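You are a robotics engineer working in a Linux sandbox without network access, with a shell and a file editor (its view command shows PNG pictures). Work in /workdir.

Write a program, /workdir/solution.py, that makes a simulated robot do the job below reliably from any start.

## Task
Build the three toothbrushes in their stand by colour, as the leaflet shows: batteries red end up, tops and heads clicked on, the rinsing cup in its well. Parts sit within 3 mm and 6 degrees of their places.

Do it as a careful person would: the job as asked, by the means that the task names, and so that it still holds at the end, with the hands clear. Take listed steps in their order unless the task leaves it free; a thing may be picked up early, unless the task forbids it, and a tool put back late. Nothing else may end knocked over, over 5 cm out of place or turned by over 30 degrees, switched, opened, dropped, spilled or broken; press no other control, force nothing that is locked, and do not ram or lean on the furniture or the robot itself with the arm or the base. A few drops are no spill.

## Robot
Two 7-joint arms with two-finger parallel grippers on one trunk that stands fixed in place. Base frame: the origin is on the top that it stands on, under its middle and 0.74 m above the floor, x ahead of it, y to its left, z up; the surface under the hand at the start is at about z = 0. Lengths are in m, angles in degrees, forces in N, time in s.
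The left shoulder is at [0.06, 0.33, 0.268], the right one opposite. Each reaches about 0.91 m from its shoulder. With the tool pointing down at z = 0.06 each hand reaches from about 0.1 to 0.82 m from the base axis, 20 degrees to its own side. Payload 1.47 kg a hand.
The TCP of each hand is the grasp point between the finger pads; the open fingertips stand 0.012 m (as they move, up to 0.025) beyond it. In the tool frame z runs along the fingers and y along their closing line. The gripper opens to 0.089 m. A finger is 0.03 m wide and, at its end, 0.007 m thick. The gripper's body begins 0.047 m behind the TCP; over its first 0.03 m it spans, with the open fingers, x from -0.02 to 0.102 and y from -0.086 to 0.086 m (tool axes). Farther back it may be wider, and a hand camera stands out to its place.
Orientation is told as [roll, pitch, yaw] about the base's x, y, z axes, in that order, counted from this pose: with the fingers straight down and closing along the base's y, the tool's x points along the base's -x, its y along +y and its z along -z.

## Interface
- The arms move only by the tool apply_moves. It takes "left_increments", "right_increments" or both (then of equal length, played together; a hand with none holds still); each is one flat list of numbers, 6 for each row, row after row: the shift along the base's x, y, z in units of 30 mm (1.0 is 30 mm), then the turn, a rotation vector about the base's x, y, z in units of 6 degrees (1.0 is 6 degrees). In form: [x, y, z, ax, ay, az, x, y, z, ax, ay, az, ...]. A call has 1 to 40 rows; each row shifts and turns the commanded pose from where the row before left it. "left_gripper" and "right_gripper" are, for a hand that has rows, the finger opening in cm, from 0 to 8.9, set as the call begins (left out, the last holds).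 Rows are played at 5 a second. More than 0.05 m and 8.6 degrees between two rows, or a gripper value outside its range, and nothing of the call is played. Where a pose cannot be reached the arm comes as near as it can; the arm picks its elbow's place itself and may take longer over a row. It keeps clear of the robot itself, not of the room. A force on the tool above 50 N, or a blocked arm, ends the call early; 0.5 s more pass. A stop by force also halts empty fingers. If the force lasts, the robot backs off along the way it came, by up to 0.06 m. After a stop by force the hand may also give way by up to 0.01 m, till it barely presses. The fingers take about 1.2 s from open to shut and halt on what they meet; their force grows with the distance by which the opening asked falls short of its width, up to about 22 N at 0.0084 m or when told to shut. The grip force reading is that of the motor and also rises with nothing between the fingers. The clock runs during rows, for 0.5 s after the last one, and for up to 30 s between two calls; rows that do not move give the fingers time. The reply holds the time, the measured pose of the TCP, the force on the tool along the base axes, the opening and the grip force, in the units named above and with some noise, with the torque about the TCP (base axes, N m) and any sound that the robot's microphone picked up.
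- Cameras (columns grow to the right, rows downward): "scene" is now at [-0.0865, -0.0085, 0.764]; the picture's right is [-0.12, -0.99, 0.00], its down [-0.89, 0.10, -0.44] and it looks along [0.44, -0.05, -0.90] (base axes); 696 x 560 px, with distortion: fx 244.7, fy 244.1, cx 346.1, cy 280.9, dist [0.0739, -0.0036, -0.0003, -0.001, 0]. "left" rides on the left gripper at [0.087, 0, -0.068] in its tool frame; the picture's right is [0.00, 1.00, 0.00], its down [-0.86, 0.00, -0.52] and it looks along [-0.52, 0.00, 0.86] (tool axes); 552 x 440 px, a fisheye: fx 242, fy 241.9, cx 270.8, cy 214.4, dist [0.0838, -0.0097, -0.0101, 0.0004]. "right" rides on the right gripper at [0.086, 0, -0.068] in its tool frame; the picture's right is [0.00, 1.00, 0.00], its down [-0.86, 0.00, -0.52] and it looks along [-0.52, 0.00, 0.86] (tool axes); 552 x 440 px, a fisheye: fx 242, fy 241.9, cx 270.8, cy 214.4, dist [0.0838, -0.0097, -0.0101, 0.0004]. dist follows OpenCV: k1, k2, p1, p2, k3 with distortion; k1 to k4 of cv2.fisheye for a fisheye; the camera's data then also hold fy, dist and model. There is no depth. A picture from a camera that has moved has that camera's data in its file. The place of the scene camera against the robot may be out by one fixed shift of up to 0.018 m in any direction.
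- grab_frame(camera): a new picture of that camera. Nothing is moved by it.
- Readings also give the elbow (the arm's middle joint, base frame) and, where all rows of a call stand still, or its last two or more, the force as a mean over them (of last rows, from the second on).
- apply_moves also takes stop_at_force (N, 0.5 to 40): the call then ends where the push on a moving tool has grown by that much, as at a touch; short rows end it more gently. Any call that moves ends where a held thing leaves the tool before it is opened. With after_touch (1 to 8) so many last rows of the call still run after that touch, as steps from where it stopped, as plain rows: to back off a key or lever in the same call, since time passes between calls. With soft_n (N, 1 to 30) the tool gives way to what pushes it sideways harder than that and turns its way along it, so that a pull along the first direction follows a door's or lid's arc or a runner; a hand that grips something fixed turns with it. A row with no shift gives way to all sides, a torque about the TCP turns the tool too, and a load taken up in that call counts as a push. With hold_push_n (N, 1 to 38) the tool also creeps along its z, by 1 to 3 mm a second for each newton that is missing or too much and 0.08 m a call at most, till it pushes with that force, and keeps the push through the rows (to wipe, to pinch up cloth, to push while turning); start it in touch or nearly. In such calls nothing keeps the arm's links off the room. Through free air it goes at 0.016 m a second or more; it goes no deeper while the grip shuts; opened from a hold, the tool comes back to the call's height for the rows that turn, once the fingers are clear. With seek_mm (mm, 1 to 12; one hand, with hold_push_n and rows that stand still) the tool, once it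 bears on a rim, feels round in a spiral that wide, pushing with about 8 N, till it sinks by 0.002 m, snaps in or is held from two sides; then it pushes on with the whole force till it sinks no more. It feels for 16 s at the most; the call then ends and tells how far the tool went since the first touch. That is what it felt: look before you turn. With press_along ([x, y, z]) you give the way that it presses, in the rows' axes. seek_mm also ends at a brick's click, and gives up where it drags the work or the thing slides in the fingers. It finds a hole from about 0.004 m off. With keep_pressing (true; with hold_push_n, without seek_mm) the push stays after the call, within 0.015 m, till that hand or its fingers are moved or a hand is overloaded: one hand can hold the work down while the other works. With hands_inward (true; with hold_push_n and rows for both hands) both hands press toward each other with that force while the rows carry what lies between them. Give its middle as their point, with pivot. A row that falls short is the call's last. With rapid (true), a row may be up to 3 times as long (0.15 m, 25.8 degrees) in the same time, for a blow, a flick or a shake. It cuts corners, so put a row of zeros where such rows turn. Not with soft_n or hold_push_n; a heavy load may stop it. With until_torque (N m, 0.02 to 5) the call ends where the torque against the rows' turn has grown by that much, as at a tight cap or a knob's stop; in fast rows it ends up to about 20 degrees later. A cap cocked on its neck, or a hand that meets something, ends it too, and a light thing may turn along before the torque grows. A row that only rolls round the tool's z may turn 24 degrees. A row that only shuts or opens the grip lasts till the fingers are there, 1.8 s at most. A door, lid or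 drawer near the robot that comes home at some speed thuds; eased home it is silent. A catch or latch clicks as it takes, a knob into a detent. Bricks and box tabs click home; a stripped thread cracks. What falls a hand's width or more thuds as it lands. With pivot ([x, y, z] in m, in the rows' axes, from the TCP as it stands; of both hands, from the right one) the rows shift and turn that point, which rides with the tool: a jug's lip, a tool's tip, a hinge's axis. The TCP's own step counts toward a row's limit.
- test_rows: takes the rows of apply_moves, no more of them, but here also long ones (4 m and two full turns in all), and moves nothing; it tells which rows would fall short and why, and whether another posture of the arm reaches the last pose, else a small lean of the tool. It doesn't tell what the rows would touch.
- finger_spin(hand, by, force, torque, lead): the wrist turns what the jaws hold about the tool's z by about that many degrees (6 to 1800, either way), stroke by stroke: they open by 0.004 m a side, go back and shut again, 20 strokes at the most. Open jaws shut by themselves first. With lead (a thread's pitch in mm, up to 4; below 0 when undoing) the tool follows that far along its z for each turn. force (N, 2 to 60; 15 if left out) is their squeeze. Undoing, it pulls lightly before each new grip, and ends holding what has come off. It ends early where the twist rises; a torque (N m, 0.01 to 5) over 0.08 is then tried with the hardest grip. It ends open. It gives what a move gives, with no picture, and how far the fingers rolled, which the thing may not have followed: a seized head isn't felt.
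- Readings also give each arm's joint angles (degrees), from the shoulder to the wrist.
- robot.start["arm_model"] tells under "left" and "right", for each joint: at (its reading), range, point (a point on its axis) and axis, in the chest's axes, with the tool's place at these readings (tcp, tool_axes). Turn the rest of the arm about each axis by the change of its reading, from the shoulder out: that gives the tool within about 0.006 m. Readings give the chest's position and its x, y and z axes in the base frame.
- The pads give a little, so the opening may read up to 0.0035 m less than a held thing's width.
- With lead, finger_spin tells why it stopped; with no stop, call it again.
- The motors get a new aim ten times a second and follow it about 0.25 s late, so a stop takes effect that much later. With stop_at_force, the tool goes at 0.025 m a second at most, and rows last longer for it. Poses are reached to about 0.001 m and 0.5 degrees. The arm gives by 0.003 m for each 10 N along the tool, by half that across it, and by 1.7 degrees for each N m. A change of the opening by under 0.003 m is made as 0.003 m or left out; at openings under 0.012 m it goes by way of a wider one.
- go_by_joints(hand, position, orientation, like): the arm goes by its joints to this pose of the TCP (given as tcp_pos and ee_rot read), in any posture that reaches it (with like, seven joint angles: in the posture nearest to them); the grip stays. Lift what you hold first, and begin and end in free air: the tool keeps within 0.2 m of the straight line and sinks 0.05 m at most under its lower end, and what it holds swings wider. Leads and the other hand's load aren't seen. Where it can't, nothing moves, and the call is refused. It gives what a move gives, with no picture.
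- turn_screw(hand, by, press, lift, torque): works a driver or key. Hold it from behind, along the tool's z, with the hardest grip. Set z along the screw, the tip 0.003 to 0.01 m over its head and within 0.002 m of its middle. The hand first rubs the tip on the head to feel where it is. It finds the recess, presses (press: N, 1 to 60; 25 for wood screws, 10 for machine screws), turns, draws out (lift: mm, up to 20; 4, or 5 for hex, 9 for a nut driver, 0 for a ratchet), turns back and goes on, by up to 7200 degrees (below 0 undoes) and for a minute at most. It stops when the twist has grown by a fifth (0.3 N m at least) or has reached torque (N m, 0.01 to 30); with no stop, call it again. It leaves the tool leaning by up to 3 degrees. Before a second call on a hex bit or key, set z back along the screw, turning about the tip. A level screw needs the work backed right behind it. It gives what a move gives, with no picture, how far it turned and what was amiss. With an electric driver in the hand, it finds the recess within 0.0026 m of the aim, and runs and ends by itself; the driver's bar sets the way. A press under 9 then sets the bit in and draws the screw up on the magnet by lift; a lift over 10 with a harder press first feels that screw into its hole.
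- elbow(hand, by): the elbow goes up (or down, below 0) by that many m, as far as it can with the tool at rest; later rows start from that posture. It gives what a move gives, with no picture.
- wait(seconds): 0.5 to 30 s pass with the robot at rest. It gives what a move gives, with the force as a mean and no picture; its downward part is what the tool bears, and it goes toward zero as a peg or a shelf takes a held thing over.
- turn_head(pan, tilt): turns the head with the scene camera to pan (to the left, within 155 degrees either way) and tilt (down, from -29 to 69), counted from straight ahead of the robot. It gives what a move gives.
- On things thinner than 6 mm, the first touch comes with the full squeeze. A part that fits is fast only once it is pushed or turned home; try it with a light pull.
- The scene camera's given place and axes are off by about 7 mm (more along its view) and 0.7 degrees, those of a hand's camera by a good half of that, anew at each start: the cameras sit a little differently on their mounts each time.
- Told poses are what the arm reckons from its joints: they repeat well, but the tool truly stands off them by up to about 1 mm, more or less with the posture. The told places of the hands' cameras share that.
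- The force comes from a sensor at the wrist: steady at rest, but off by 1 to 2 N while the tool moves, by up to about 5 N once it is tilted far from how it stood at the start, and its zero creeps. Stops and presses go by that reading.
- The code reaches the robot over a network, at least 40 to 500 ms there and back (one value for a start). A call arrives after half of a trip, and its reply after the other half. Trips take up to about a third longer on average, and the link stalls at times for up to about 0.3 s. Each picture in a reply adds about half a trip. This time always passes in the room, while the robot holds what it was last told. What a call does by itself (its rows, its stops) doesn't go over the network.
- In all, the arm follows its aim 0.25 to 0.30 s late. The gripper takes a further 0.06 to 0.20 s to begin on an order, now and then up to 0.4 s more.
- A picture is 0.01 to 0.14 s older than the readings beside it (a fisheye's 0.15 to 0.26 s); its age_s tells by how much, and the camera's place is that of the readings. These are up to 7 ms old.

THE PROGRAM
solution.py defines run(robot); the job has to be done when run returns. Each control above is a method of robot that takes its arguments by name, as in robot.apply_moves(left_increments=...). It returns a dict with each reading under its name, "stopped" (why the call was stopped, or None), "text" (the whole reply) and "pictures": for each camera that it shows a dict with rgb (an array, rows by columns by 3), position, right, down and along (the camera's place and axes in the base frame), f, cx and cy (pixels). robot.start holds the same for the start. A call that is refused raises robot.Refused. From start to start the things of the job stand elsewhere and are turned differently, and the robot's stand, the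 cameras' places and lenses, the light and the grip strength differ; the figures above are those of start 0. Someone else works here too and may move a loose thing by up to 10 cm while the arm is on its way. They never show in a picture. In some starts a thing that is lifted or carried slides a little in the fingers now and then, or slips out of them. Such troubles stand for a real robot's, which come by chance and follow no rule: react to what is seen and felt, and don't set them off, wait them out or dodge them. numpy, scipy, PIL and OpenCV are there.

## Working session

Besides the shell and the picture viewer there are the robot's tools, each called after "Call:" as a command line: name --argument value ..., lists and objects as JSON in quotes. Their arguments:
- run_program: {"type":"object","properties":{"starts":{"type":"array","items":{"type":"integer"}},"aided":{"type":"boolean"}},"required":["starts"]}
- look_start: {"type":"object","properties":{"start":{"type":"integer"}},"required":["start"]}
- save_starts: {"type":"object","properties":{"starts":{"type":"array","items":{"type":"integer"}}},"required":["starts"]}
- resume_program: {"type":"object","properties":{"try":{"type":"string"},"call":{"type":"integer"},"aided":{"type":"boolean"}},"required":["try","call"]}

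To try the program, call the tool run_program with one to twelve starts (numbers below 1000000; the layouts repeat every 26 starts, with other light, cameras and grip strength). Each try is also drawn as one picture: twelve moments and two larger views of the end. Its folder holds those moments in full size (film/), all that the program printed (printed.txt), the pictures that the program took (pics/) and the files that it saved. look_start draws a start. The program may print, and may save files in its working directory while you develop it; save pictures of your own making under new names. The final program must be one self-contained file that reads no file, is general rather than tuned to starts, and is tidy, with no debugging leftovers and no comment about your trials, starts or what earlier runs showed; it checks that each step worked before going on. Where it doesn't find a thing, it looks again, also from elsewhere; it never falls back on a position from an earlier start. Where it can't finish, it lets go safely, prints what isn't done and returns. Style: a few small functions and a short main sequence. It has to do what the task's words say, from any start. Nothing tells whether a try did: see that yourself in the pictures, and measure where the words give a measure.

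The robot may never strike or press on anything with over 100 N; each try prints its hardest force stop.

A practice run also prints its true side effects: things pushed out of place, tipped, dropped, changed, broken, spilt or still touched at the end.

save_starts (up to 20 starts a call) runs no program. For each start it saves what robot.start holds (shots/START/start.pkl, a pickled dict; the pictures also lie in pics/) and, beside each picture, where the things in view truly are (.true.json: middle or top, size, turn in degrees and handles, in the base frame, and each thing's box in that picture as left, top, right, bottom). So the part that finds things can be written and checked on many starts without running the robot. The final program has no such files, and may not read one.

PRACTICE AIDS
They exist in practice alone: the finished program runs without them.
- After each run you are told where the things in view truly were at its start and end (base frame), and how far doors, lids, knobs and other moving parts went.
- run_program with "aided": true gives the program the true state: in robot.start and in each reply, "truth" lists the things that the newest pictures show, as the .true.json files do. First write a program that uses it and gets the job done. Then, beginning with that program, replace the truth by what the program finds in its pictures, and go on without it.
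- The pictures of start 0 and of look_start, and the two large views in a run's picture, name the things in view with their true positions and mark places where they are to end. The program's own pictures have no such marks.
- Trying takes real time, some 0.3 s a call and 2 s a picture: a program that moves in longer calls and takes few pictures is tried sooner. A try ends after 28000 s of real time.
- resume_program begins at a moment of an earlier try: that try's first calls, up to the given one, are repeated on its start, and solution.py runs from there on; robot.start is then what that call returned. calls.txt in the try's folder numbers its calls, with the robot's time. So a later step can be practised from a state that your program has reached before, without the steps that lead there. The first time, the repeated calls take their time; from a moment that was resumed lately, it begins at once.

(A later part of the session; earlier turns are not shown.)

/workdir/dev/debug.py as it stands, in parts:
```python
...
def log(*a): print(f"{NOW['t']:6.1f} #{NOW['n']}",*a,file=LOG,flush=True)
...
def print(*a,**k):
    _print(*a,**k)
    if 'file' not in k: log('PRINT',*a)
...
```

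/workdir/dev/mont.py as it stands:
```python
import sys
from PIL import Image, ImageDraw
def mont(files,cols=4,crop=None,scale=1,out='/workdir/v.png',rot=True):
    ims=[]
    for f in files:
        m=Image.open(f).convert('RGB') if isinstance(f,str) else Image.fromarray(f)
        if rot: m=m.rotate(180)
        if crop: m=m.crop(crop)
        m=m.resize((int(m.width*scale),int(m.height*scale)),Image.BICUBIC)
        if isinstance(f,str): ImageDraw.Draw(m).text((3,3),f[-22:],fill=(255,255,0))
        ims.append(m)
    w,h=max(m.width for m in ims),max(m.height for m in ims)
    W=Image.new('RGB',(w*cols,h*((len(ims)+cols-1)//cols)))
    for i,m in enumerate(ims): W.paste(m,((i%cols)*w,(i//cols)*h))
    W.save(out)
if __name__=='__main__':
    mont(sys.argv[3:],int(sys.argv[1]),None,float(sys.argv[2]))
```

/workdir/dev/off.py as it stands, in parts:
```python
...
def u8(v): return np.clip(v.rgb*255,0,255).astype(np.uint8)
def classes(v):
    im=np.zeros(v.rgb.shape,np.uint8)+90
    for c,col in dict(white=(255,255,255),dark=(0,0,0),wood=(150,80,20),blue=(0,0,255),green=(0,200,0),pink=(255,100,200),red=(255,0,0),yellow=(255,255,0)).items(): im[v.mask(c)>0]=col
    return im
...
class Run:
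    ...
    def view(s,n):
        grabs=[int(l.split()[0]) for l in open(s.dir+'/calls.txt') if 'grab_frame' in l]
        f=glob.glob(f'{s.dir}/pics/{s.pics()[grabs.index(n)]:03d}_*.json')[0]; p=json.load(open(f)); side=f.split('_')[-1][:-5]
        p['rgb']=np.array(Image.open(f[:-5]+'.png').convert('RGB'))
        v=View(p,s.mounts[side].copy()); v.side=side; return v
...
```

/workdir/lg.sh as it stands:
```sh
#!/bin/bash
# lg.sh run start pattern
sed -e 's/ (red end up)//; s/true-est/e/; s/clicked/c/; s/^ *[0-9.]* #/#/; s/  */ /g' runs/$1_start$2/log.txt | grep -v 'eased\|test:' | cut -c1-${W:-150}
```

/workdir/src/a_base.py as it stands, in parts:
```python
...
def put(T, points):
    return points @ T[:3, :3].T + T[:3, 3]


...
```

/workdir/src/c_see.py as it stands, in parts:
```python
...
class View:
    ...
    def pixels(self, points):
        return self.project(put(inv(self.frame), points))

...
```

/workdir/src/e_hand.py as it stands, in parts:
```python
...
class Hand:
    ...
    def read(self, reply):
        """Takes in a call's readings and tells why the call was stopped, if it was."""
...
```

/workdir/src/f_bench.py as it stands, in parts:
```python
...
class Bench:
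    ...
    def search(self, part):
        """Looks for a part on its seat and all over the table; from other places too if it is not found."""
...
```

Call:
run_program --starts '[47,48,72,73,74,75]' --aided true

```text
start 47: the program ran to its end; ended at 2235 s after 1218 calls; force stops 0; side effects: none; picture: runs/037_start47/film.png
truly, at the start (base frame, m): toothbrush stand middle [0.235, -0.046, 0.015], turned 106.0 degrees; rinsing cup middle [0.264, -0.375, 0.041], turned 64.0 degrees; blue brush grip middle [0.428, 0.286, 0.037], turned 15.0 degrees; battery middle [0.376, -0.126, 0.025], turned -95.0 degrees; pink brush grip middle [0.487, 0.164, 0.037], turned 138.0 degrees; battery middle [0.388, -0.027, 0.025], turned 152.0 degrees; green brush grip middle [0.308, 0.388, 0.037], turned 119.0 degrees; battery middle [0.364, 0.081, 0.025], turned -160.0 degrees; blue motor top middle [0.415, 0.17, 0.037], turned -50.0 degrees; blue brush head middle [0.473, -0.304, 0.054], turned -98.0 degrees; pink motor top middle [0.452, 0.073, 0.014], turned -145.0 degrees; pink brush head middle [0.466, -0.354, 0.054], turned -98.0 degrees; green motor top middle [0.324, 0.237, 0.014], turned 1.0 degrees; green brush head middle [0.48, -0.255, 0.054], turned -98.0 degrees; leaflet middle [0.639, -0.028, 0.133], turned -85.0 degrees; parts block middle [0.447, -0.3, 0.016], turned -98.0 degrees
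truly, at the end (base frame, m): toothbrush stand middle [0.235, -0.046, 0.015], turned 106.0 degrees; rinsing cup middle [0.264, -0.375, 0.041], turned 64.0 degrees; blue brush grip middle [0.257, -0.14, 0.047], turned -44.0 degrees; pink brush grip middle [0.241, -0.083, 0.047], turned 93.0 degrees; green brush grip middle [0.224, -0.025, 0.047], turned 46.0 degrees; blue motor top middle [0.257, -0.14, 0.113], turned 105.0 degrees; blue brush head middle [0.298, -0.15, 0.066], turned -99.0 degrees; pink motor top middle [0.241, -0.083, 0.113], turned 105.0 degrees; pink brush head middle [0.243, -0.083, 0.171], turned 106.0 degrees; green motor top middle [0.224, -0.025, 0.113], turned 105.0 degrees; green brush head middle [0.226, -0.024, 0.171], turned 107.0 degrees; parts block middle [0.446, -0.303, 0.016], turned -99.0 degrees
the green top slipped out of the fingers; looking again
the blue head slipped out of the fingers; looking again
the blue head is nowhere to be seen; looking again
the blue head is nowhere to be seen; looking again
the green head slipped out of the fingers; looking again
the blue head is nowhere to be seen; looking again
the blue head is nowhere to be seen; looking again
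the blue head is nowhere to be seen; looking again
the blue head is nowhere to be seen; looking again
the blue head is nowhere to be seen; looking again
the blue head is nowhere to be seen; looking again
giving up: the blue head cannot be built in
not done: blue head, yellow cup

start 48: the program ran to its end; ended at 1535 s after 864 calls; force stops 1, the hardest at 50 N; side effects: none; picture: runs/037_start48/film.png
truly, at the start (base frame, m): toothbrush stand middle [0.234, 0.054, 0.015], turned -153.0 degrees; rinsing cup middle [0.243, -0.409, 0.041], turned -134.0 degrees; blue brush grip middle [0.49, 0.265, 0.037], turned 84.0 degrees; battery middle [0.401, -0.001, 0.025], turned -96.0 degrees; pink brush grip middle [0.414, 0.157, 0.037], turned 19.0 degrees; battery middle [0.23, -0.185, 0.025], turned -110.0 degrees; green brush grip middle [0.432, -0.06, 0.037], turned 148.0 degrees; battery middle [0.172, -0.165, 0.025], turned 72.0 degrees; blue motor top middle [0.451, 0.379, 0.014], turned 13.0 degrees; blue brush head middle [0.437, -0.217, 0.054], turned -102.0 degrees; pink motor top middle [0.27, 0.211, 0.014], turned -1.0 degrees; pink brush head middle [0.427, -0.266, 0.054], turned -102.0 degrees; green motor top middle [0.321, 0.327, 0.014], turned 153.0 degrees; green brush head middle [0.447, -0.168, 0.054], turned -102.0 degrees; parts block middle [0.411, -0.212, 0.016], turned -102.0 degrees; leaflet middle [0.615, 0.012, 0.133], turned -85.0 degrees
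truly, at the end (base frame, m): toothbrush stand middle [0.234, 0.054, 0.015], turned -153.0 degrees; rinsing cup middle [0.155, 0.01, 0.051], turned 89.0 degrees; blue brush grip middle [0.323, 0.095, 0.047], turned 52.0 degrees; pink brush grip middle [0.269, 0.068, 0.047], turned 2.0 degrees; green brush grip middle [0.216, 0.04, 0.047], turned 129.0 degrees; blue motor top middle [0.323, 0.095, 0.113], turned -151.0 degrees; blue brush head middle [0.322, 0.097, 0.171], turned -153.0 degrees; pink motor top middle [0.269, 0.068, 0.113], turned -151.0 degrees; pink brush head middle [0.269, 0.07, 0.171], turned -153.0 degrees; green motor top middle [0.216, 0.04, 0.113], turned -152.0 degrees; green brush head middle [0.215, 0.042, 0.171], turned -153.0 degrees; parts block middle [0.409, -0.214, 0.016], turned -102.0 degrees
the left hand did not get where it was going; looking again
the blue head slipped out of the fingers; looking again
the green head slipped out of the fingers; looking again
the toothbrushes are built and the cup is in its well

start 72: the program ran to its end; ended at 3227 s after 1806 calls; force stops 0; side effects: none; picture: runs/037_start72/film.png
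truly, at the start (base frame, m): toothbrush stand middle [0.248, 0.046, 0.015], turned 42.0 degrees; rinsing cup middle [0.175, -0.365, 0.041], turned -96.0 degrees; blue brush grip middle [0.569, 0.23, 0.037], turned 58.0 degrees; battery middle [0.38, -0.223, 0.025], turned -81.0 degrees; pink brush grip middle [0.386, 0.335, 0.037], turned -107.0 degrees; battery middle [0.318, -0.233, 0.025], turned -76.0 degrees; green brush grip middle [0.289, 0.225, 0.037], turned -71.0 degrees; battery middle [0.278, -0.308, 0.025], turned -137.0 degrees; blue motor top middle [0.368, 0.446, 0.014], turned -74.0 degrees; blue brush head middle [0.463, -0.197, 0.054], turned -68.0 degrees; pink motor top middle [0.459, 0.083, 0.014], turned -173.0 degrees; pink brush head middle [0.481, -0.244, 0.054], turned -68.0 degrees; green motor top middle [0.472, 0.226, 0.014], turned 163.0 degrees; green brush head middle [0.444, -0.151, 0.054], turned -68.0 degrees; parts block middle [0.438, -0.207, 0.016], turned -68.0 degrees; leaflet middle [0.672, -0.048, 0.133], turned -88.0 degrees
truly, at the end (base frame, m): toothbrush stand middle [0.248, 0.046, 0.015], turned 42.0 degrees; rinsing cup middle [0.175, -0.365, 0.041], turned -96.0 degrees; blue brush grip middle [0.173, -0.015, 0.047], turned -5.0 degrees; pink brush grip middle [0.218, 0.025, 0.047], turned -169.0 degrees; green brush grip middle [0.262, 0.065, 0.047], turned -105.0 degrees; blue motor top middle [0.173, -0.015, 0.113], turned 42.0 degrees; blue brush head middle [0.227, -0.019, 0.066], turned -69.0 degrees; pink motor top middle [0.218, 0.025, 0.113], turned 43.0 degrees; pink brush head middle [0.219, 0.024, 0.171], turned 42.0 degrees; green motor top middle [0.262, 0.065, 0.113], turned 42.0 degrees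; green brush head middle [0.304, 0.04, 0.066], turned -69.0 degrees; parts block middle [0.437, -0.206, 0.016], turned -68.0 degrees
the blue top slipped out of the fingers; looking again
the blue top slipped out of the fingers; looking again
the blue head slipped out of the fingers; looking again
the blue head is nowhere to be seen; looking again
the blue head is nowhere to be seen; looking again
the green head slipped out of the fingers; looking again
the green head is nowhere to be seen; looking again
the green head is nowhere to be seen; looking again
no hand can get at the blue head; looking again
no hand can get at the blue head; looking again
no hand can get at the blue head; looking again
the green head is nowhere to be seen; looking again
the green head is nowhere to be seen; looking again
the green head is nowhere to be seen; looking again
no hand can get at the blue head; looking again
no hand can get at the blue head; looking again
no hand can get at the blue head; looking again
the green head is nowhere to be seen; looking again
the green head is nowhere to be seen; looking again
the green head is nowhere to be seen; looking again
giving up: the blue head cannot be built in
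not done: blue head, green head, yellow cup

start 73: the program ran to its end; ended at 1360 s after 817 calls; force stops 0; side effects: none; picture: runs/037_start73/film.png
truly, at the start (base frame, m): toothbrush stand middle [0.235, -0.046, 0.015], turned 106.0 degrees; rinsing cup middle [0.264, -0.375, 0.041], turned 64.0 degrees; blue brush grip middle [0.428, 0.286, 0.037], turned 15.0 degrees; battery middle [0.375, -0.126, 0.025], turned -95.0 degrees; pink brush grip middle [0.487, 0.164, 0.037], turned 138.0 degrees; battery middle [0.388, -0.027, 0.025], turned 152.0 degrees; green brush grip middle [0.308, 0.388, 0.037], turned 119.0 degrees; battery middle [0.364, 0.081, 0.025], turned -160.0 degrees; blue motor top middle [0.415, 0.169, 0.037], turned -50.0 degrees; blue brush head middle [0.473, -0.304, 0.054], turned -98.0 degrees; pink motor top middle [0.452, 0.073, 0.014], turned -145.0 degrees; pink brush head middle [0.466, -0.354, 0.054], turned -98.0 degrees; green motor top middle [0.324, 0.237, 0.014], turned 1.0 degrees; green brush head middle [0.48, -0.255, 0.054], turned -98.0 degrees; parts block middle [0.447, -0.301, 0.016], turned -98.0 degrees; leaflet middle [0.639, -0.028, 0.133], turned -85.0 degrees
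truly, at the end (base frame, m): toothbrush stand middle [0.235, -0.046, 0.015], turned 106.0 degrees; rinsing cup middle [0.207, 0.04, 0.051], turned 139.0 degrees; blue brush grip middle [0.257, -0.14, 0.047], turned -45.0 degrees; pink brush grip middle [0.241, -0.082, 0.047], turned 92.0 degrees; green brush grip middle [0.225, -0.025, 0.047], turned 46.0 degrees; blue motor top middle [0.257, -0.14, 0.113], turned 105.0 degrees; blue brush head middle [0.259, -0.139, 0.171], turned 104.0 degrees; pink motor top middle [0.241, -0.082, 0.113], turned 105.0 degrees; pink brush head middle [0.243, -0.082, 0.171], turned 105.0 degrees; green motor top middle [0.225, -0.025, 0.113], turned 106.0 degrees; green brush head middle [0.227, -0.025, 0.171], turned 105.0 degrees; parts block middle [0.446, -0.299, 0.016], turned -98.0 degrees
the blue head slipped out of the fingers; looking again
the green head slipped out of the fingers; looking again
the toothbrushes are built and the cup is in its well

start 74: the program ran to its end; ended at 1718 s after 946 calls; force stops 0; side effects: none; picture: runs/037_start74/film.png
truly, at the start (base frame, m): toothbrush stand middle [0.234, 0.055, 0.015], turned -153.0 degrees; rinsing cup middle [0.243, -0.409, 0.041], turned -134.0 degrees; blue brush grip middle [0.49, 0.265, 0.037], turned 84.0 degrees; battery middle [0.401, -0.001, 0.025], turned -96.0 degrees; pink brush grip middle [0.414, 0.157, 0.037], turned 19.0 degrees; battery middle [0.23, -0.185, 0.025], turned -110.0 degrees; green brush grip middle [0.432, -0.06, 0.037], turned 148.0 degrees; battery middle [0.172, -0.165, 0.025], turned 72.0 degrees; blue motor top middle [0.451, 0.379, 0.014], turned 13.0 degrees; blue brush head middle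 [0.437, -0.217, 0.054], turned -102.0 degrees; pink motor top middle [0.27, 0.212, 0.014], turned -1.0 degrees; pink brush head middle [0.427, -0.266, 0.054], turned -102.0 degrees; green motor top middle [0.321, 0.327, 0.014], turned 153.0 degrees; green brush head middle [0.447, -0.168, 0.054], turned -102.0 degrees; parts block middle [0.411, -0.212, 0.016], turned -102.0 degrees; leaflet middle [0.615, 0.012, 0.133], turned -85.0 degrees
truly, at the end (base frame, m): toothbrush stand middle [0.234, 0.055, 0.015], turned -153.0 degrees; rinsing cup middle [0.155, 0.01, 0.051], turned 85.0 degrees; blue brush grip middle [0.323, 0.096, 0.047], turned 51.0 degrees; pink brush grip middle [0.268, 0.067, 0.047], turned 2.0 degrees; green brush grip middle [0.215, 0.041, 0.047], turned 130.0 degrees; blue motor top middle [0.323, 0.096, 0.113], turned -152.0 degrees; blue brush head middle [0.322, 0.097, 0.171], turned -153.0 degrees; pink motor top middle [0.268, 0.067, 0.113], turned -152.0 degrees; pink brush head middle [0.268, 0.069, 0.171], turned -153.0 degrees; green motor top middle [0.215, 0.041, 0.113], turned -152.0 degrees; green brush head middle [0.215, 0.042, 0.171], turned -154.0 degrees; parts block middle [0.411, -0.211, 0.016], turned -101.0 degrees
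the fingers did not close on the pink top; looking again
the blue head slipped out of the fingers; looking again
the green head slipped out of the fingers; looking again
the toothbrushes are built and the cup is in its well

start 75: the program ran to its end; ended at 3222 s after 1791 calls; force stops 0; side effects: none; picture: runs/037_start75/film.png
truly, at the start (base frame, m): toothbrush stand middle [0.198, -0.153, 0.015], turned 4.0 degrees; rinsing cup middle [0.408, -0.525, 0.041], turned 22.0 degrees; blue brush grip middle [0.276, 0.052, 0.037], turned -27.0 degrees; battery middle [0.299, -0.024, 0.025], turned 134.0 degrees; pink brush grip middle [0.388, 0.195, 0.037], turned -95.0 degrees; battery middle [0.417, -0.449, 0.025], turned 26.0 degrees; green brush grip middle [0.383, 0.148, 0.037], turned 84.0 degrees; battery middle [0.318, -0.243, 0.025], turned 70.0 degrees; blue motor top middle [0.278, 0.273, 0.014], turned -147.0 degrees; blue brush head middle [0.469, -0.272, 0.054], turned -72.0 degrees; pink motor top middle [0.452, 0.104, 0.014], turned 107.0 degrees; pink brush head middle [0.485, -0.319, 0.054], turned -72.0 degrees; green motor top middle [0.146, 0.1, 0.014], turned -41.0 degrees; green brush head middle [0.454, -0.224, 0.054], turned -72.0 degrees; parts block middle [0.444, -0.28, 0.016], turned -72.0 degrees; leaflet middle [0.653, -0.066, 0.133], turned -87.0 degrees
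truly, at the end (base frame, m): toothbrush stand middle [0.198, -0.153, 0.015], turned 4.0 degrees; rinsing cup middle [0.408, -0.525, 0.041], turned 22.0 degrees; blue brush grip middle [0.1, -0.155, 0.047], turned -24.0 degrees; pink brush grip middle [0.16, -0.151, 0.047], turned -1.0 degrees; green brush grip middle [0.22, -0.147, 0.047], turned 73.0 degrees; blue motor top middle [0.1, -0.155, 0.113], turned 3.0 degrees; blue brush head middle [0.277, -0.127, 0.029], turned -132.0 degrees; pink motor top middle [0.16, -0.151, 0.113], turned 3.0 degrees; pink brush head middle [0.16, -0.152, 0.171], turned 5.0 degrees; green motor top middle [0.22, -0.147, 0.113], turned 4.0 degrees; green brush head middle [0.266, -0.14, 0.029], turned -128.0 degrees; parts block middle [0.443, -0.279, 0.016], turned -72.0 degrees
the button of the pink top is not to be seen; looking again
the blue head slipped out of the fingers; looking again
no hand can get at the blue head; looking again
no hand can get at the blue head; looking again
the pink head has slid in the fingers and may have turned; looking again
the green head slipped out of the fingers; looking again
no hand can get at the green head; looking again
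the green head is nowhere to be seen; looking again
the fingers met something on their way down to the blue head; looking again
the fingers met something on their way down to the blue head; looking again
the fingers met something on their way down to the blue head; looking again
no hand can get at the green head; looking again
no hand can get at the green head; looking again
no hand can get at the green head; looking again
the fingers met something on their way down to the blue head; looking again
the fingers met something on their way down to the blue head; looking again
the fingers met something on their way down to the blue head; looking again
no hand can get at the green head; looking again
no hand can get at the green head; looking again
the green head is nowhere to be seen; looking again
giving up: the blue head cannot be built in
not done: blue head, green head, yellow cup
```

```bash
cd /workdir; ./lg.sh 037 48 | grep -B8 -A6 'did not get where' | W=250 cut -c1-250; grep -B1 'did not get where' runs/037_start48/log.txt | cut -c1-300; echo; ./lg.sh 037 75 | grep -B16 -A3 'button of'; cat > dev/t42.py <<'EOF'
import glob,re,os
for d in sorted(glob.glob('/workdir/runs/0[23]*_start*')):
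    if not os.path.exists(d+'/log.txt') or int(d.split('/')[-1][:3])<24: continue
    L=open(d+'/log.txt').read().split('\n'); calls={int(l.split()[0]):l.split()[-1] for l in open(d+'/calls.txt') if l.split()[0].isdigit()}
    for i,l in enumerate(L):
        if 'slipped out' in l and not any('DROP' in x for x in L[i-4:i]):
            n=int(re.search(r'#(\d+)',l)[1]); prev=[x for x in L[:i] if 'txt' not in x and 'slow' not in x][-1]; m=int(re.search(r'#(\d+)',prev)[1])
            plan=[x for x in L[:i] if 'PLAN' in x][-1]
            found=[x for x in L[i:] if 'found' in x or 'taken True' in x][:1]
            print(d.split('/')[-1],l.split('the ')[1].split(' slipped')[0][:13],prev.split()[2],n-m,re.findall(r'\(([-\d. ]+)\) tw',plan),re.findall(r'\(([-\d. ]+)\)',found[0])[:2] if found else '')
EOF
python3 dev/t42.py
```

```text
#359 pressed foot (270.1 63.3 63.2) Fz 22.7 o 29.9
#367 stand 0.82 (0.4 0.3) 0.0
#367 seated pink top 0.97 0.95 (267.3 68.8 75.7) e (1.7 -0.8 0.3) tilt 0 dyaw 2
#378 relocated pink top 0.73 (268.4 67.5 76.0) e (0.6 0.5 0.0) tilt 0 dyaw 2
#378 faced pink top 0.78 (268.4 67.5 76.0) e (0.6 0.5 0.0) tilt 0 dyaw -0
#379 PLAN green top left cost 1.5 from (32.9 32.2 2.8) tw -25 p -0 to (36.0 31.7 2.8) tw -88 p -0
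#384 relocated green top 0.80 (352.5 310.1 16.0) e (1.4 0.2 0.6) tilt 94
#391 txt: stopped in row 3 (left hand): the force on the tool passed its limit at 50 N (the readings are from after the stop); the commanded pose is n
#391 PRINT the left hand did not get where it was going; looking again
#393 PLAN green top left cost 1.6 from (36.5 31.7 14.4) tw -88 p 0 to (36.0 31.7 2.8) tw -87 p -0
#397 set foot (359.5 291.1 46.2) Fz -0.3 o 29.5
#428 fallen green top 0.53 taken False (351.8 334.6 31.9) (-53.3 164.7) e (-0.6 -14.8 17.7) tilt 94
#428 found green top (354.4 348.9 16.0) (-88.9 94.0) e (2.0 0.0 0.6) tilt 94
#435 stand 0.90 (0.5 0.2) -0.0
#435 seated green top 0.00 0.00 (214.5 40.2 76.0) e (142.5 271.8 -99.0) tilt 94 dyaw 169
 701.5 #391    txt: stopped in row 3 (left hand): the force on the tool passed its limit at 50 N (the readings are from after the stop); the commanded pose is now the measured one
 701.5 #391 PRINT the left hand did not get where it was going; looking again

#373 txt: heard: snap
#373 pressed foot (164.1 -146.1 78.5) Fz 23.6 o 29.2
#381 stand 0.73 (-0.1 0.1) 0.1
#381 seated pink top 0.95 1.00 (160.7 -150.3 76.2) e (-0.7 -0.7 -0.2) tilt 0 dyaw -1
#391 relocated pink top 0.61 (159.7 -149.9 76.0) e (0.3 -1.1 0.0) tilt 0 dyaw -1
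#391 faced pink top 0.34 (159.7 -149.9 76.0) e (0.3 -1.1 0.0) tilt 0 dyaw -0
#398 relocated pink top 0.65 (160.0 -150.9 76.0) e (0.0 -0.1 0.0) tilt 0 dyaw -91
#398 faced pink top 0.13 (160.0 -150.9 76.0) e (0.0 -0.1 0.0) tilt 0 dyaw -169
#405 relocated pink top 0.78 (160.0 -150.5 76.0) e (-0.0 -0.5 0.0) tilt 0 dyaw 179
#405 faced pink top 0.06 (160.0 -150.5 76.0) e (-0.0 -0.5 0.0) tilt 0 dyaw -102
#412 relocated pink top 0.63 (161.0 -150.3 76.0) e (-1.0 -0.7 0.0) tilt 0 dyaw 89
#412 faced pink top 0.01 (161.0 -150.3 76.0) e (-1.0 -0.7 0.0) tilt 0 dyaw 21
#419 relocated pink top 0.63 (159.8 -150.3 76.0) e (0.2 -0.7 0.0) tilt 0 dyaw -1
#419 faced pink top 0.36 (159.8 -150.3 76.0) e (0.2 -0.7 0.0) tilt 0 dyaw 0
#426 relocated pink top 0.65 (159.9 -150.8 76.0) e (0.1 -0.2 0.0) tilt 0 dyaw -91
#426 faced pink top 0.08 (159.9 -150.8 76.0) e (0.1 -0.2 0.0) tilt 0 dyaw -15
#426 PRINT the button of the pink top is not to be seen; looking again
#452 fallen pink top 0.12 taken False (487.2 -306.1 48.4) (-29.7 162.7) e (-336.7 160.6 99.9) tilt 0
#459 stand 0.61 (-1.1 -0.3) -0.2
#459 seated pink top 0.89 1.00 (160.0 -150.2 76.3) e (0.0 -0.8 -0.3) tilt 0 dyaw -1
024_start13 pink top unlike 0 ['47.9 7.7 4.5', '26.9 -0.8 12.1'] ['447.8 52.7 0.0', '0.0 0.0']
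025_start15 pink battery  relocated 4 ['43.0 -30.3 6.0', '31.0 12.3 10.6'] ['199.3 -173.6 0.0', '0.0 0.0']
025_start15 green battery relocated 4 ['42.0 -29.4 2.7', '41.1 -37.9 2.8'] ['432.9 -306.6 7.0', '137.9 90.0']
026_start27 green top relocated 4 ['43.9 19.7 4.4', '26.1 -9.4 12.0'] ['438.4 200.5 0.0', '0.0 0.0']
026_start32 blue top unlike 0 ['27.9 48.0 4.5', '30.9 17.3 12.1'] ['300.2 453.7 0.0', '0.0 0.0']
030_start43 blue grip DROP 2 ['44.1 19.3 6.5', '15.6 3.4 7.5'] ['498.0 281.9 14.8', '127.2 90.0']
030_start47 blue grip DROP 2 ['42.8 28.7 6.4', '26.0 -14.0 7.4'] ['411.8 277.1 14.8', '-156.8 90.0']
030_start48 blue top relocated 4 ['44.6 37.8 3.1', '43.1 37.5 3.3'] ['380.5 372.1 16.0', '10.8 94.0']
030_start48 green top relocated 4 ['39.9 36.0 4.5', '21.3 4.1 12.1'] ['398.5 359.6 0.0', '0.0 0.0']
030_start50 blue grip DROP 2 ['28.2 15.8 6.5', '41.7 4.9 7.5'] ['279.3 184.2 14.8', '94.7 90.0']
031_start46 blue head relocated 4 ['32.2 -2.8 3.1', '36.0 -6.4 3.4'] ['273.6 -57.2 7.5', '45.1 90.0']
031_start57 pink head relocated 4 ['43.4 -30.5 6.2', '19.4 -2.2 17.8'] ['433.6 -304.2 18.0', '0.0 0.0']
031_start60 blue top relocated 5 ['48.3 40.2 3.1', '51.1 38.5 3.3'] ['555.1 385.8 16.0', '142.7 94.0']
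032_start59 blue top relocated 4 ['46.4 20.0 3.2', '43.1 21.6 3.1'] ['367.9 293.5 16.0', '-32.9 94.0']
033_start57 blue top relocated 7 ['28.7 32.7 3.0', '28.0 37.6 3.7'] ['272.1 416.1 16.0', '57.0 94.0']
033_start59 green top relocated 4 ['35.1 -8.2 3.2', '38.2 -0.0 3.3'] ['361.3 -115.0 16.0', '106.2 94.0']
033_start59 green top relocated 4 ['35.2 -8.2 3.2', '38.2 -0.0 3.3'] ['391.3 -151.0 46.4', '115.7 94.6']
033_start65 yellow cup unlike 0 ['33.7 -22.3 4.1', '32.0 -25.5 5.3'] ['351.7 -168.4 22.7', '61.8 85.5']
033_start66 green top relocated 5 ['48.0 21.0 3.0', '46.6 19.2 3.7'] ['512.8 170.0 16.0', '-113.9 94.0']
034_start57 blue battery  relocated 4 ['45.3 -7.4 6.0', '13.7 -0.6 10.6'] ['183.2 -157.8 0.0', '0.0 0.0']
034_start69 green top relocated 4 ['40.6 30.2 3.0', '39.2 26.6 3.7'] ['403.0 235.4 16.0', '77.2 94.0']
034_start71 pink top relocated 4 ['43.9 20.0 4.5', '29.6 7.9 12.1'] ['439.1 198.3 0.0', '0.0 0.0']
034_start71 pink head relocated 4 ['49.2 -22.0 6.2', '29.6 7.9 17.8'] ['537.0 -209.4 7.5', '-19.1 90.0']
034_start71 pink head relocated 5 ['60.0 -28.0 4.4', '29.6 8.0 17.8'] ['554.2 -299.8 7.5', '-145.1 90.0']
035_start26 blue top relocated 6 ['28.2 40.5 4.4', '13.2 8.0 12.0'] ['298.4 322.9 0.0', '0.0 0.0']
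035_start26 green top relocated 5 ['38.0 36.2 3.2', '36.0 30.2 3.3'] ['287.4 288.3 16.0', '40.4 94.0']
035_start47 blue grip relocated 5 ['42.8 28.8 6.4', '26.0 -14.0 7.4'] ['442.2 261.4 14.8', '-67.7 90.0']
035_start47 green top relocated 4 ['32.1 23.9 4.5', '22.5 -2.6 12.1'] ['316.8 260.8 16.0', '103.9 94.0']
035_start48 green top relocated 4 ['39.8 35.9 4.5', '21.4 4.1 12.1'] ['398.5 358.1 0.0', '0.0 0.0']
035_start59 blue battery  relocated 5 ['24.0 -43.9 5.9', '47.4 -14.0 10.5'] ['333.6 -338.9 0.0', '0.0 0.0']
035_start59 pink battery  relocated 5 ['18.7 -47.2 3.2', '25.2 -41.9 3.4'] ['211.3 -207.3 0.0', '0.0 0.0']
035_start59 pink top relocated 4 ['30.4 -2.1 4.5', '41.5 -15.9 12.1'] ['305.3 -16.6 0.0', '0.0 0.0']
035_start65 blue battery  relocated 7 ['38.4 -47.1 6.0', '32.5 0.9 10.6'] ['380.6 -148.8 7.0', '-97.7 90.0']
035_start65 pink top relocated 4 ['44.4 12.3 3.2', '47.1 6.4 3.3'] ['424.6 115.0 16.0', '27.7 94.0']
035_start70 pink grip relocated 6 ['31.6 14.4 6.5', '28.4 -3.6 7.5'] ['328.9 18.1 14.8', '15.2 90.0']
035_start70 pink top unlike 0 ['33.0 21.9 3.2', '32.0 21.8 3.1'] ['234.7 341.0 0.0', '0.0 0.0']
035_start71 pink top relocated 4 ['43.8 19.9 4.5', '29.6 7.9 12.1'] ['431.8 210.4 16.0', '-56.6 94.0']
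037_start47 green top relocated 4 ['32.1 23.9 4.5', '22.6 -2.6 12.1'] ['321.9 237.5 0.0', '0.0 0.0']
037_start72 blue top relocated 4 ['36.9 44.6 3.0', '34.6 48.8 3.7'] ['356.6 528.3 16.0', '-77.3 94.0']
037_start72 blue top relocated 4 ['36.5 49.1 3.0', '34.6 48.8 3.7'] ['371.2 537.6 16.0', '-83.3 94.0']
```

```bash
cd /workdir && ./lg.sh 037 75 | grep 'faced.*top'; cd dev && cat > t43.py <<'EOF'
from off import *
R=Run('037_start75'); ims=[]
for n in map(int,sys.argv[1:]):
    v=R.view(n); r=[r for r in R.rec if r['pic']==n and r['tag']=='faced'][0]
    c=v.pixels(put(r['T'],np.array([[0,0,.033]])))[0]
    for im in (u8(v),classes(v)): ims.append(cv2.resize(cv2.getRectSubPix(im,(120,120),tuple(c)),None,fx=3,fy=3,interpolation=cv2.INTER_CUBIC))
mont(ims,4)
EOF
python3 t43.py 391 419 $(../lg.sh 2>/dev/null; cd ..; ./lg.sh 037 75 | grep 'faced.*top' | tail -3 | head -2 | cut -d' ' -f1 | tr -d '#'); cd ..; for d in runs/03[2-7]_*; do grep -h 'faced.* top' $d/log.txt | grep -E 'dyaw -?[0-9]$' | awk '{print $6}'; done | sort -n | head -20 | tr '\n' ' '
```

```text
#277 faced blue top 0.94 (320.5 319.4 0.0) e (-1.5 0.6 0.0) tilt 0 dyaw 0
#318 faced blue top 0.48 (100.4 -153.3 76.0) e (-0.4 -1.7 0.0) tilt 0 dyaw -1
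#349 faced pink top 0.85 (480.5 81.1 0.0) e (-0.5 -1.1 0.0) tilt 0 dyaw -0
#391 faced pink top 0.34 (159.7 -149.9 76.0) e (0.3 -1.1 0.0) tilt 0 dyaw -0
#398 faced pink top 0.13 (160.0 -150.9 76.0) e (0.0 -0.1 0.0) tilt 0 dyaw -169
#405 faced pink top 0.06 (160.0 -150.5 76.0) e (-0.0 -0.5 0.0) tilt 0 dyaw -102
#412 faced pink top 0.01 (161.0 -150.3 76.0) e (-1.0 -0.7 0.0) tilt 0 dyaw 21
#419 faced pink top 0.36 (159.8 -150.3 76.0) e (0.2 -0.7 0.0) tilt 0 dyaw 0
#426 faced pink top 0.08 (159.9 -150.8 76.0) e (0.1 -0.2 0.0) tilt 0 dyaw -15
#466 faced pink top 0.52 (159.9 -150.3 76.0) e (0.1 -0.7 0.0) tilt 0 dyaw -0
#504 faced green top 0.94 (200.1 119.0 0.0) e (-1.1 0.0 0.0) tilt 0 dyaw -0
#541 faced green top 0.95 (219.8 -146.9 76.0) e (0.2 -0.1 0.0) tilt 0 dyaw 0
0.11 0.33 0.34 0.36 0.48 0.51 0.52 0.55 0.55 0.56 0.68 0.73 0.77 0.77 0.77 0.78 0.78 0.81 0.82 0.82 Traceback (most recent call last):
  File "/workdir/dev/t43.py", line 4, in <module>
    v=R.view(n); r=[r for r in R.rec if r['pic']==n and r['tag']=='faced'][0]
  File "/workdir/dev/off.py", line 41, in view
    f=glob.glob(f'{s.dir}/pics/{s.pics()[grabs.index(n)]:03d}_*.json')[0]; p=json.load(open(f)); side=f.split('_')[-1][:-5]
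                                         ~~~~~~~~~~~^^^
ValueError: 391 is not in list
```

View /workdir/v.png

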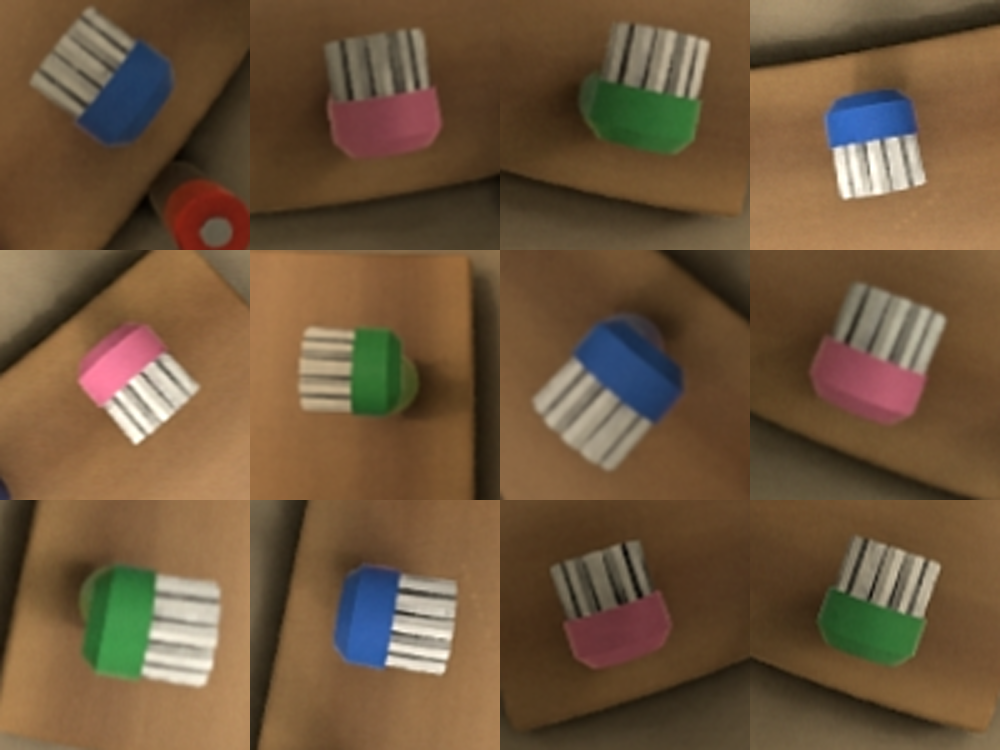

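```bash
cd /workdir && ls && wc -l src/*.py && cat build.sh buildd.sh lg.sh && cat src/a_base.py src/b_things.py
```

```text
__pycache__
build.sh
buildd.sh
dev
lay.py
lay_a.png
lay_b.png
lg.sh
pics
runs
shots
solution.py
src
src_old1
src_old2
src_old3
src_old4
start0
v.png
   87 src/a_base.py
   83 src/b_things.py
  159 src/c_see.py
  195 src/d_find.py
  210 src/e_hand.py
  349 src/f_bench.py
  257 src/g_work.py
 1340 total
#!/bin/bash
cd /workdir; cat src/*.py dev/debug.py > solution.py; python3 -m py_compile solution.py; date
#!/bin/bash
cd /workdir; cat src/*.py dev/debug.py dev/dropkinds.py dev/drops.py > solution.py; python3 -m py_compile solution.py; date
#!/bin/bash
# lg.sh run start pattern
sed -e 's/ (red end up)//; s/true-est/e/; s/clicked/c/; s/^ *[0-9.]* #/#/; s/  */ /g' runs/$1_start$2/log.txt | grep -v 'eased\|test:' | cut -c1-${W:-150}
"""Builds three toothbrushes in their stand in the leaflet's order, then puts the cup in its well.

Poses are 4 x 4 matrices in the base frame. A part's z is its axis and its button or bristles face -x.
A hand's z runs from the TCP back to the wrist, its fingers close along y and its camera sits at -x.
"""
from contextlib import suppress
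from dataclasses import dataclass
from itertools import product

import cv2
import numpy as np
from numpy.linalg import inv, norm
from scipy.optimize import minimize
from scipy.spatial.transform import Rotation

MM = 0.001


class Setback(Exception):
    """A step did not work, so the robot has to look again."""


# ---------------------------------------------------------------- geometry

def pose(place=(0, 0, 0), yaw=0.0, pitch=0.0):
    (c, cp), (s, sp) = np.cos(np.radians([yaw, pitch])), np.sin(np.radians([yaw, pitch]))
    x, y, z = place
    return np.array([[c * cp, -s, c * sp, x], [s * cp, c, s * sp, y], [-sp, 0, cp, z], [0, 0, 0, 1]])


def put(T, points):
    return points @ T[:3, :3].T + T[:3, 3]


def raised(T, height):
    return pose((0, 0, height)) @ T


def moved(T, step):
    """T after a shift and a turn (rotation vector) about its own origin, both in base axes."""
    T = T.copy()
    T[:3, :3] = Rotation.from_rotvec(step[3:]).as_matrix() @ T[:3, :3]
    T[:3, 3] += step[:3]
    return T


def step_between(A, B):
    return np.r_[B[:3, 3] - A[:3, 3], Rotation.from_matrix(B[:3, :3] @ A[:3, :3].T).as_rotvec()]


def apart(A, B):
    """The distance between two poses, with a degree counted as nearly two millimetres."""
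    return norm(step_between(A, B) * [1, 1, 1, .1, .1, .1])


def yaw_of(T):
    return np.degrees(np.arctan2(-T[0, 1], T[1, 1]))


def pitch_of(T):
    return np.degrees(np.arctan2(-T[2, 0], T[2, 2]))


def wrapped(angle):
    return (angle + 180) % 360 - 180


def unit(v):
    return v / (norm(v, axis=-1, keepdims=True) + 1e-12)


def lathe(*profile, sides=32):
    """Points of a round body about z, from (height, radius) pairs in mm."""
    heights, radii = np.transpose(profile)
    levels = np.union1d(heights, np.arange(heights[0], heights[-1], 10))
    a = np.linspace(0, 2 * np.pi, sides, endpoint=False)
    return np.array([(r * c, r * s, z) for z, r in zip(levels, np.interp(levels, heights, radii))
                     for c, s in zip(np.cos(a), np.sin(a))]) * MM


def lattice(xs, ys, zs):
    return np.array(list(product(xs, ys, zs)), float) * MM


def slab(xs, ys, top):
    """Points on the top and the bottom of a box, from its limits in mm."""
    return lattice(*(np.linspace(a, b, int((b - a) / 10) + 1) for a, b in (xs, ys)), [0, top])


# ---------------------------------------------------------------- the things of the job

@dataclass(eq=False)
class Kind:
    name: str
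    pieces: list                # convex pieces of its outline: (points, colour), None for the part's own colour
    length: float
    width: float
    pinch: float                # how far above its foot the pads take it
    middle: float               # how far above its foot the middle of its coloured body is
    lying: tuple                # height of the middle of its foot, and its pitch, when it lies on the table
    seat: float                 # height of its foot once it is built in
    rim: float                  # height of what it has to pass to get there
    entered: float              # with its foot below this height it is past that rim
    click: float = 0            # the push that clicks it home
    squeeze: float = 1          # by how much at most the fingers are told to close beyond its width
    mark: np.ndarray = None     # white spot that shows its front


def spot(radius, height, *depths):
    """Points of a round spot that faces -x."""
    across = np.linspace(-radius, radius, 9)
    points = lattice(np.negative(depths), across, across)
    return points[norm(points[:, 1:], axis=1) <= radius * MM] + [0, 0, height * MM]


GRIP = Kind('grip', [(lathe((0, 12.8), (25, 14.8), (66, 14.8)), None),
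                     (lathe((66, 11.7), (72, 11.7), (74, 10.3)), None)],
            length=.074, width=.0296, pinch=.055, middle=.036, lying=(.0148, 90), seat=.010, rim=.030, entered=.017)
BATTERY = Kind('battery', [(lathe((0, 7), (31, 7)), 'black'), (lathe((31, 7), (49, 7)), 'shiny red')],
               length=.050, width=.014, pinch=.050, middle=.040, lying=(.007, 90), seat=.046, rim=.084, entered=.065)
TOP = Kind('top', [(lathe((0, 14.7), (15, 14.6), (30, 14.2), (42, 13.2), (52, 10.7), (58, 8.2), (58.7, 6.4)), None)],
           length=.074, width=.029, pinch=.035, middle=.029, lying=(.016, 94), seat=.076, rim=.097, entered=.0805,
           click=24, mark=spot(4.5, 33, 14.2))
HEAD = Kind('head', [(lathe((0, 7.5), (14, 7.2), (32, 4.1)), None), (lathe((32, 4.1), (44, 3.3), (60, 3.3)), None),
                     (put(pose((0, 0, .066), pitch=90), lathe((-3, 6.9), (1, 6.9), (4.5, 5.8))), None)],
            length=.073, width=.014, pinch=.034, middle=.029, lying=(.0075, 90), seat=.134, rim=.1495, entered=.147,
            click=18, mark=spot(6, 66, 5, 8, 11))
CROWN = [(lathe((32, 4.1), (44, 2.1), (60, 2.1)), (1, 0)),     # a head's neck, disc and bristles as the cameras show them
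         (put(pose((0, 0, .0664), pitch=90), lathe((-3, 6.2), (2.5, 6.2), (3.5, 5.2))), (1, 0)),
         (put(pose((0, 0, .0664), pitch=90), lathe((-10.2, 6.5), (-3, 6.5))), (0, 1))]
CUP = Kind('cup', [(lathe((0, 22.7), (80, 29.1), (82, 27.8)), None)],
           length=.082, width=.058, pinch=.065, middle=.041, lying=(.0227, 85.5), seat=.010, rim=.030, entered=.016, squeeze=.0055)

COLOURS = ('blue', 'pink', 'green')
WELLS = {'blue': .06, 'pink': 0, 'green': -.06, 'yellow': -.1265}      # along the stand's y; its front faces -x
RINGS = [(lathe((30, 22.2), sides=48) + [0, WELLS[colour], 0], colour) for colour in COLOURS]
STAND = slab((-52, 43), (-168.5, 94), 30)
BLOCK = slab((-50, 50), (-85, 85), 15)
DECK = .032         # no higher than this are the stand and the block's pegs
PEG = .018          # height of a head's foot on its peg
LEAFLET = np.r_[put(pose(pitch=27), lattice([0], range(-210, 211, 15), range(0, 301, 15))),
                put(pose(pitch=27), lattice(range(15, 70, 15), [-210, 210], range(150, 301, 15))),
                lattice(range(60, 200, 15), [-210, 210], range(0, 100, 15))]


@dataclass(eq=False)
class Part:
    kind: Kind
    colour: str
    pose: np.ndarray = None     # None while it is not known where it is
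    handled: bool = False
    lost: bool = False          # its pose is in doubt after a setback
    clicked: bool = False
    built: bool = False

    def __str__(self):
        return f'{self.colour} {self.kind.name}' + ' (red end up)' * (self.kind is BATTERY)

    @property
    def pieces(self):
        return [(points, colour or self.colour) for points, colour in self.kind.pieces]

    @property
    def tint(self):
        return 'red' if self.kind is BATTERY else self.colour

    @property
    def points(self):
        mark = [] if self.kind.mark is None else [self.kind.mark[::7]]
        return np.concatenate([points[::3] for points, _ in self.pieces] + mark + [[[0, 0, self.kind.length]]])
```

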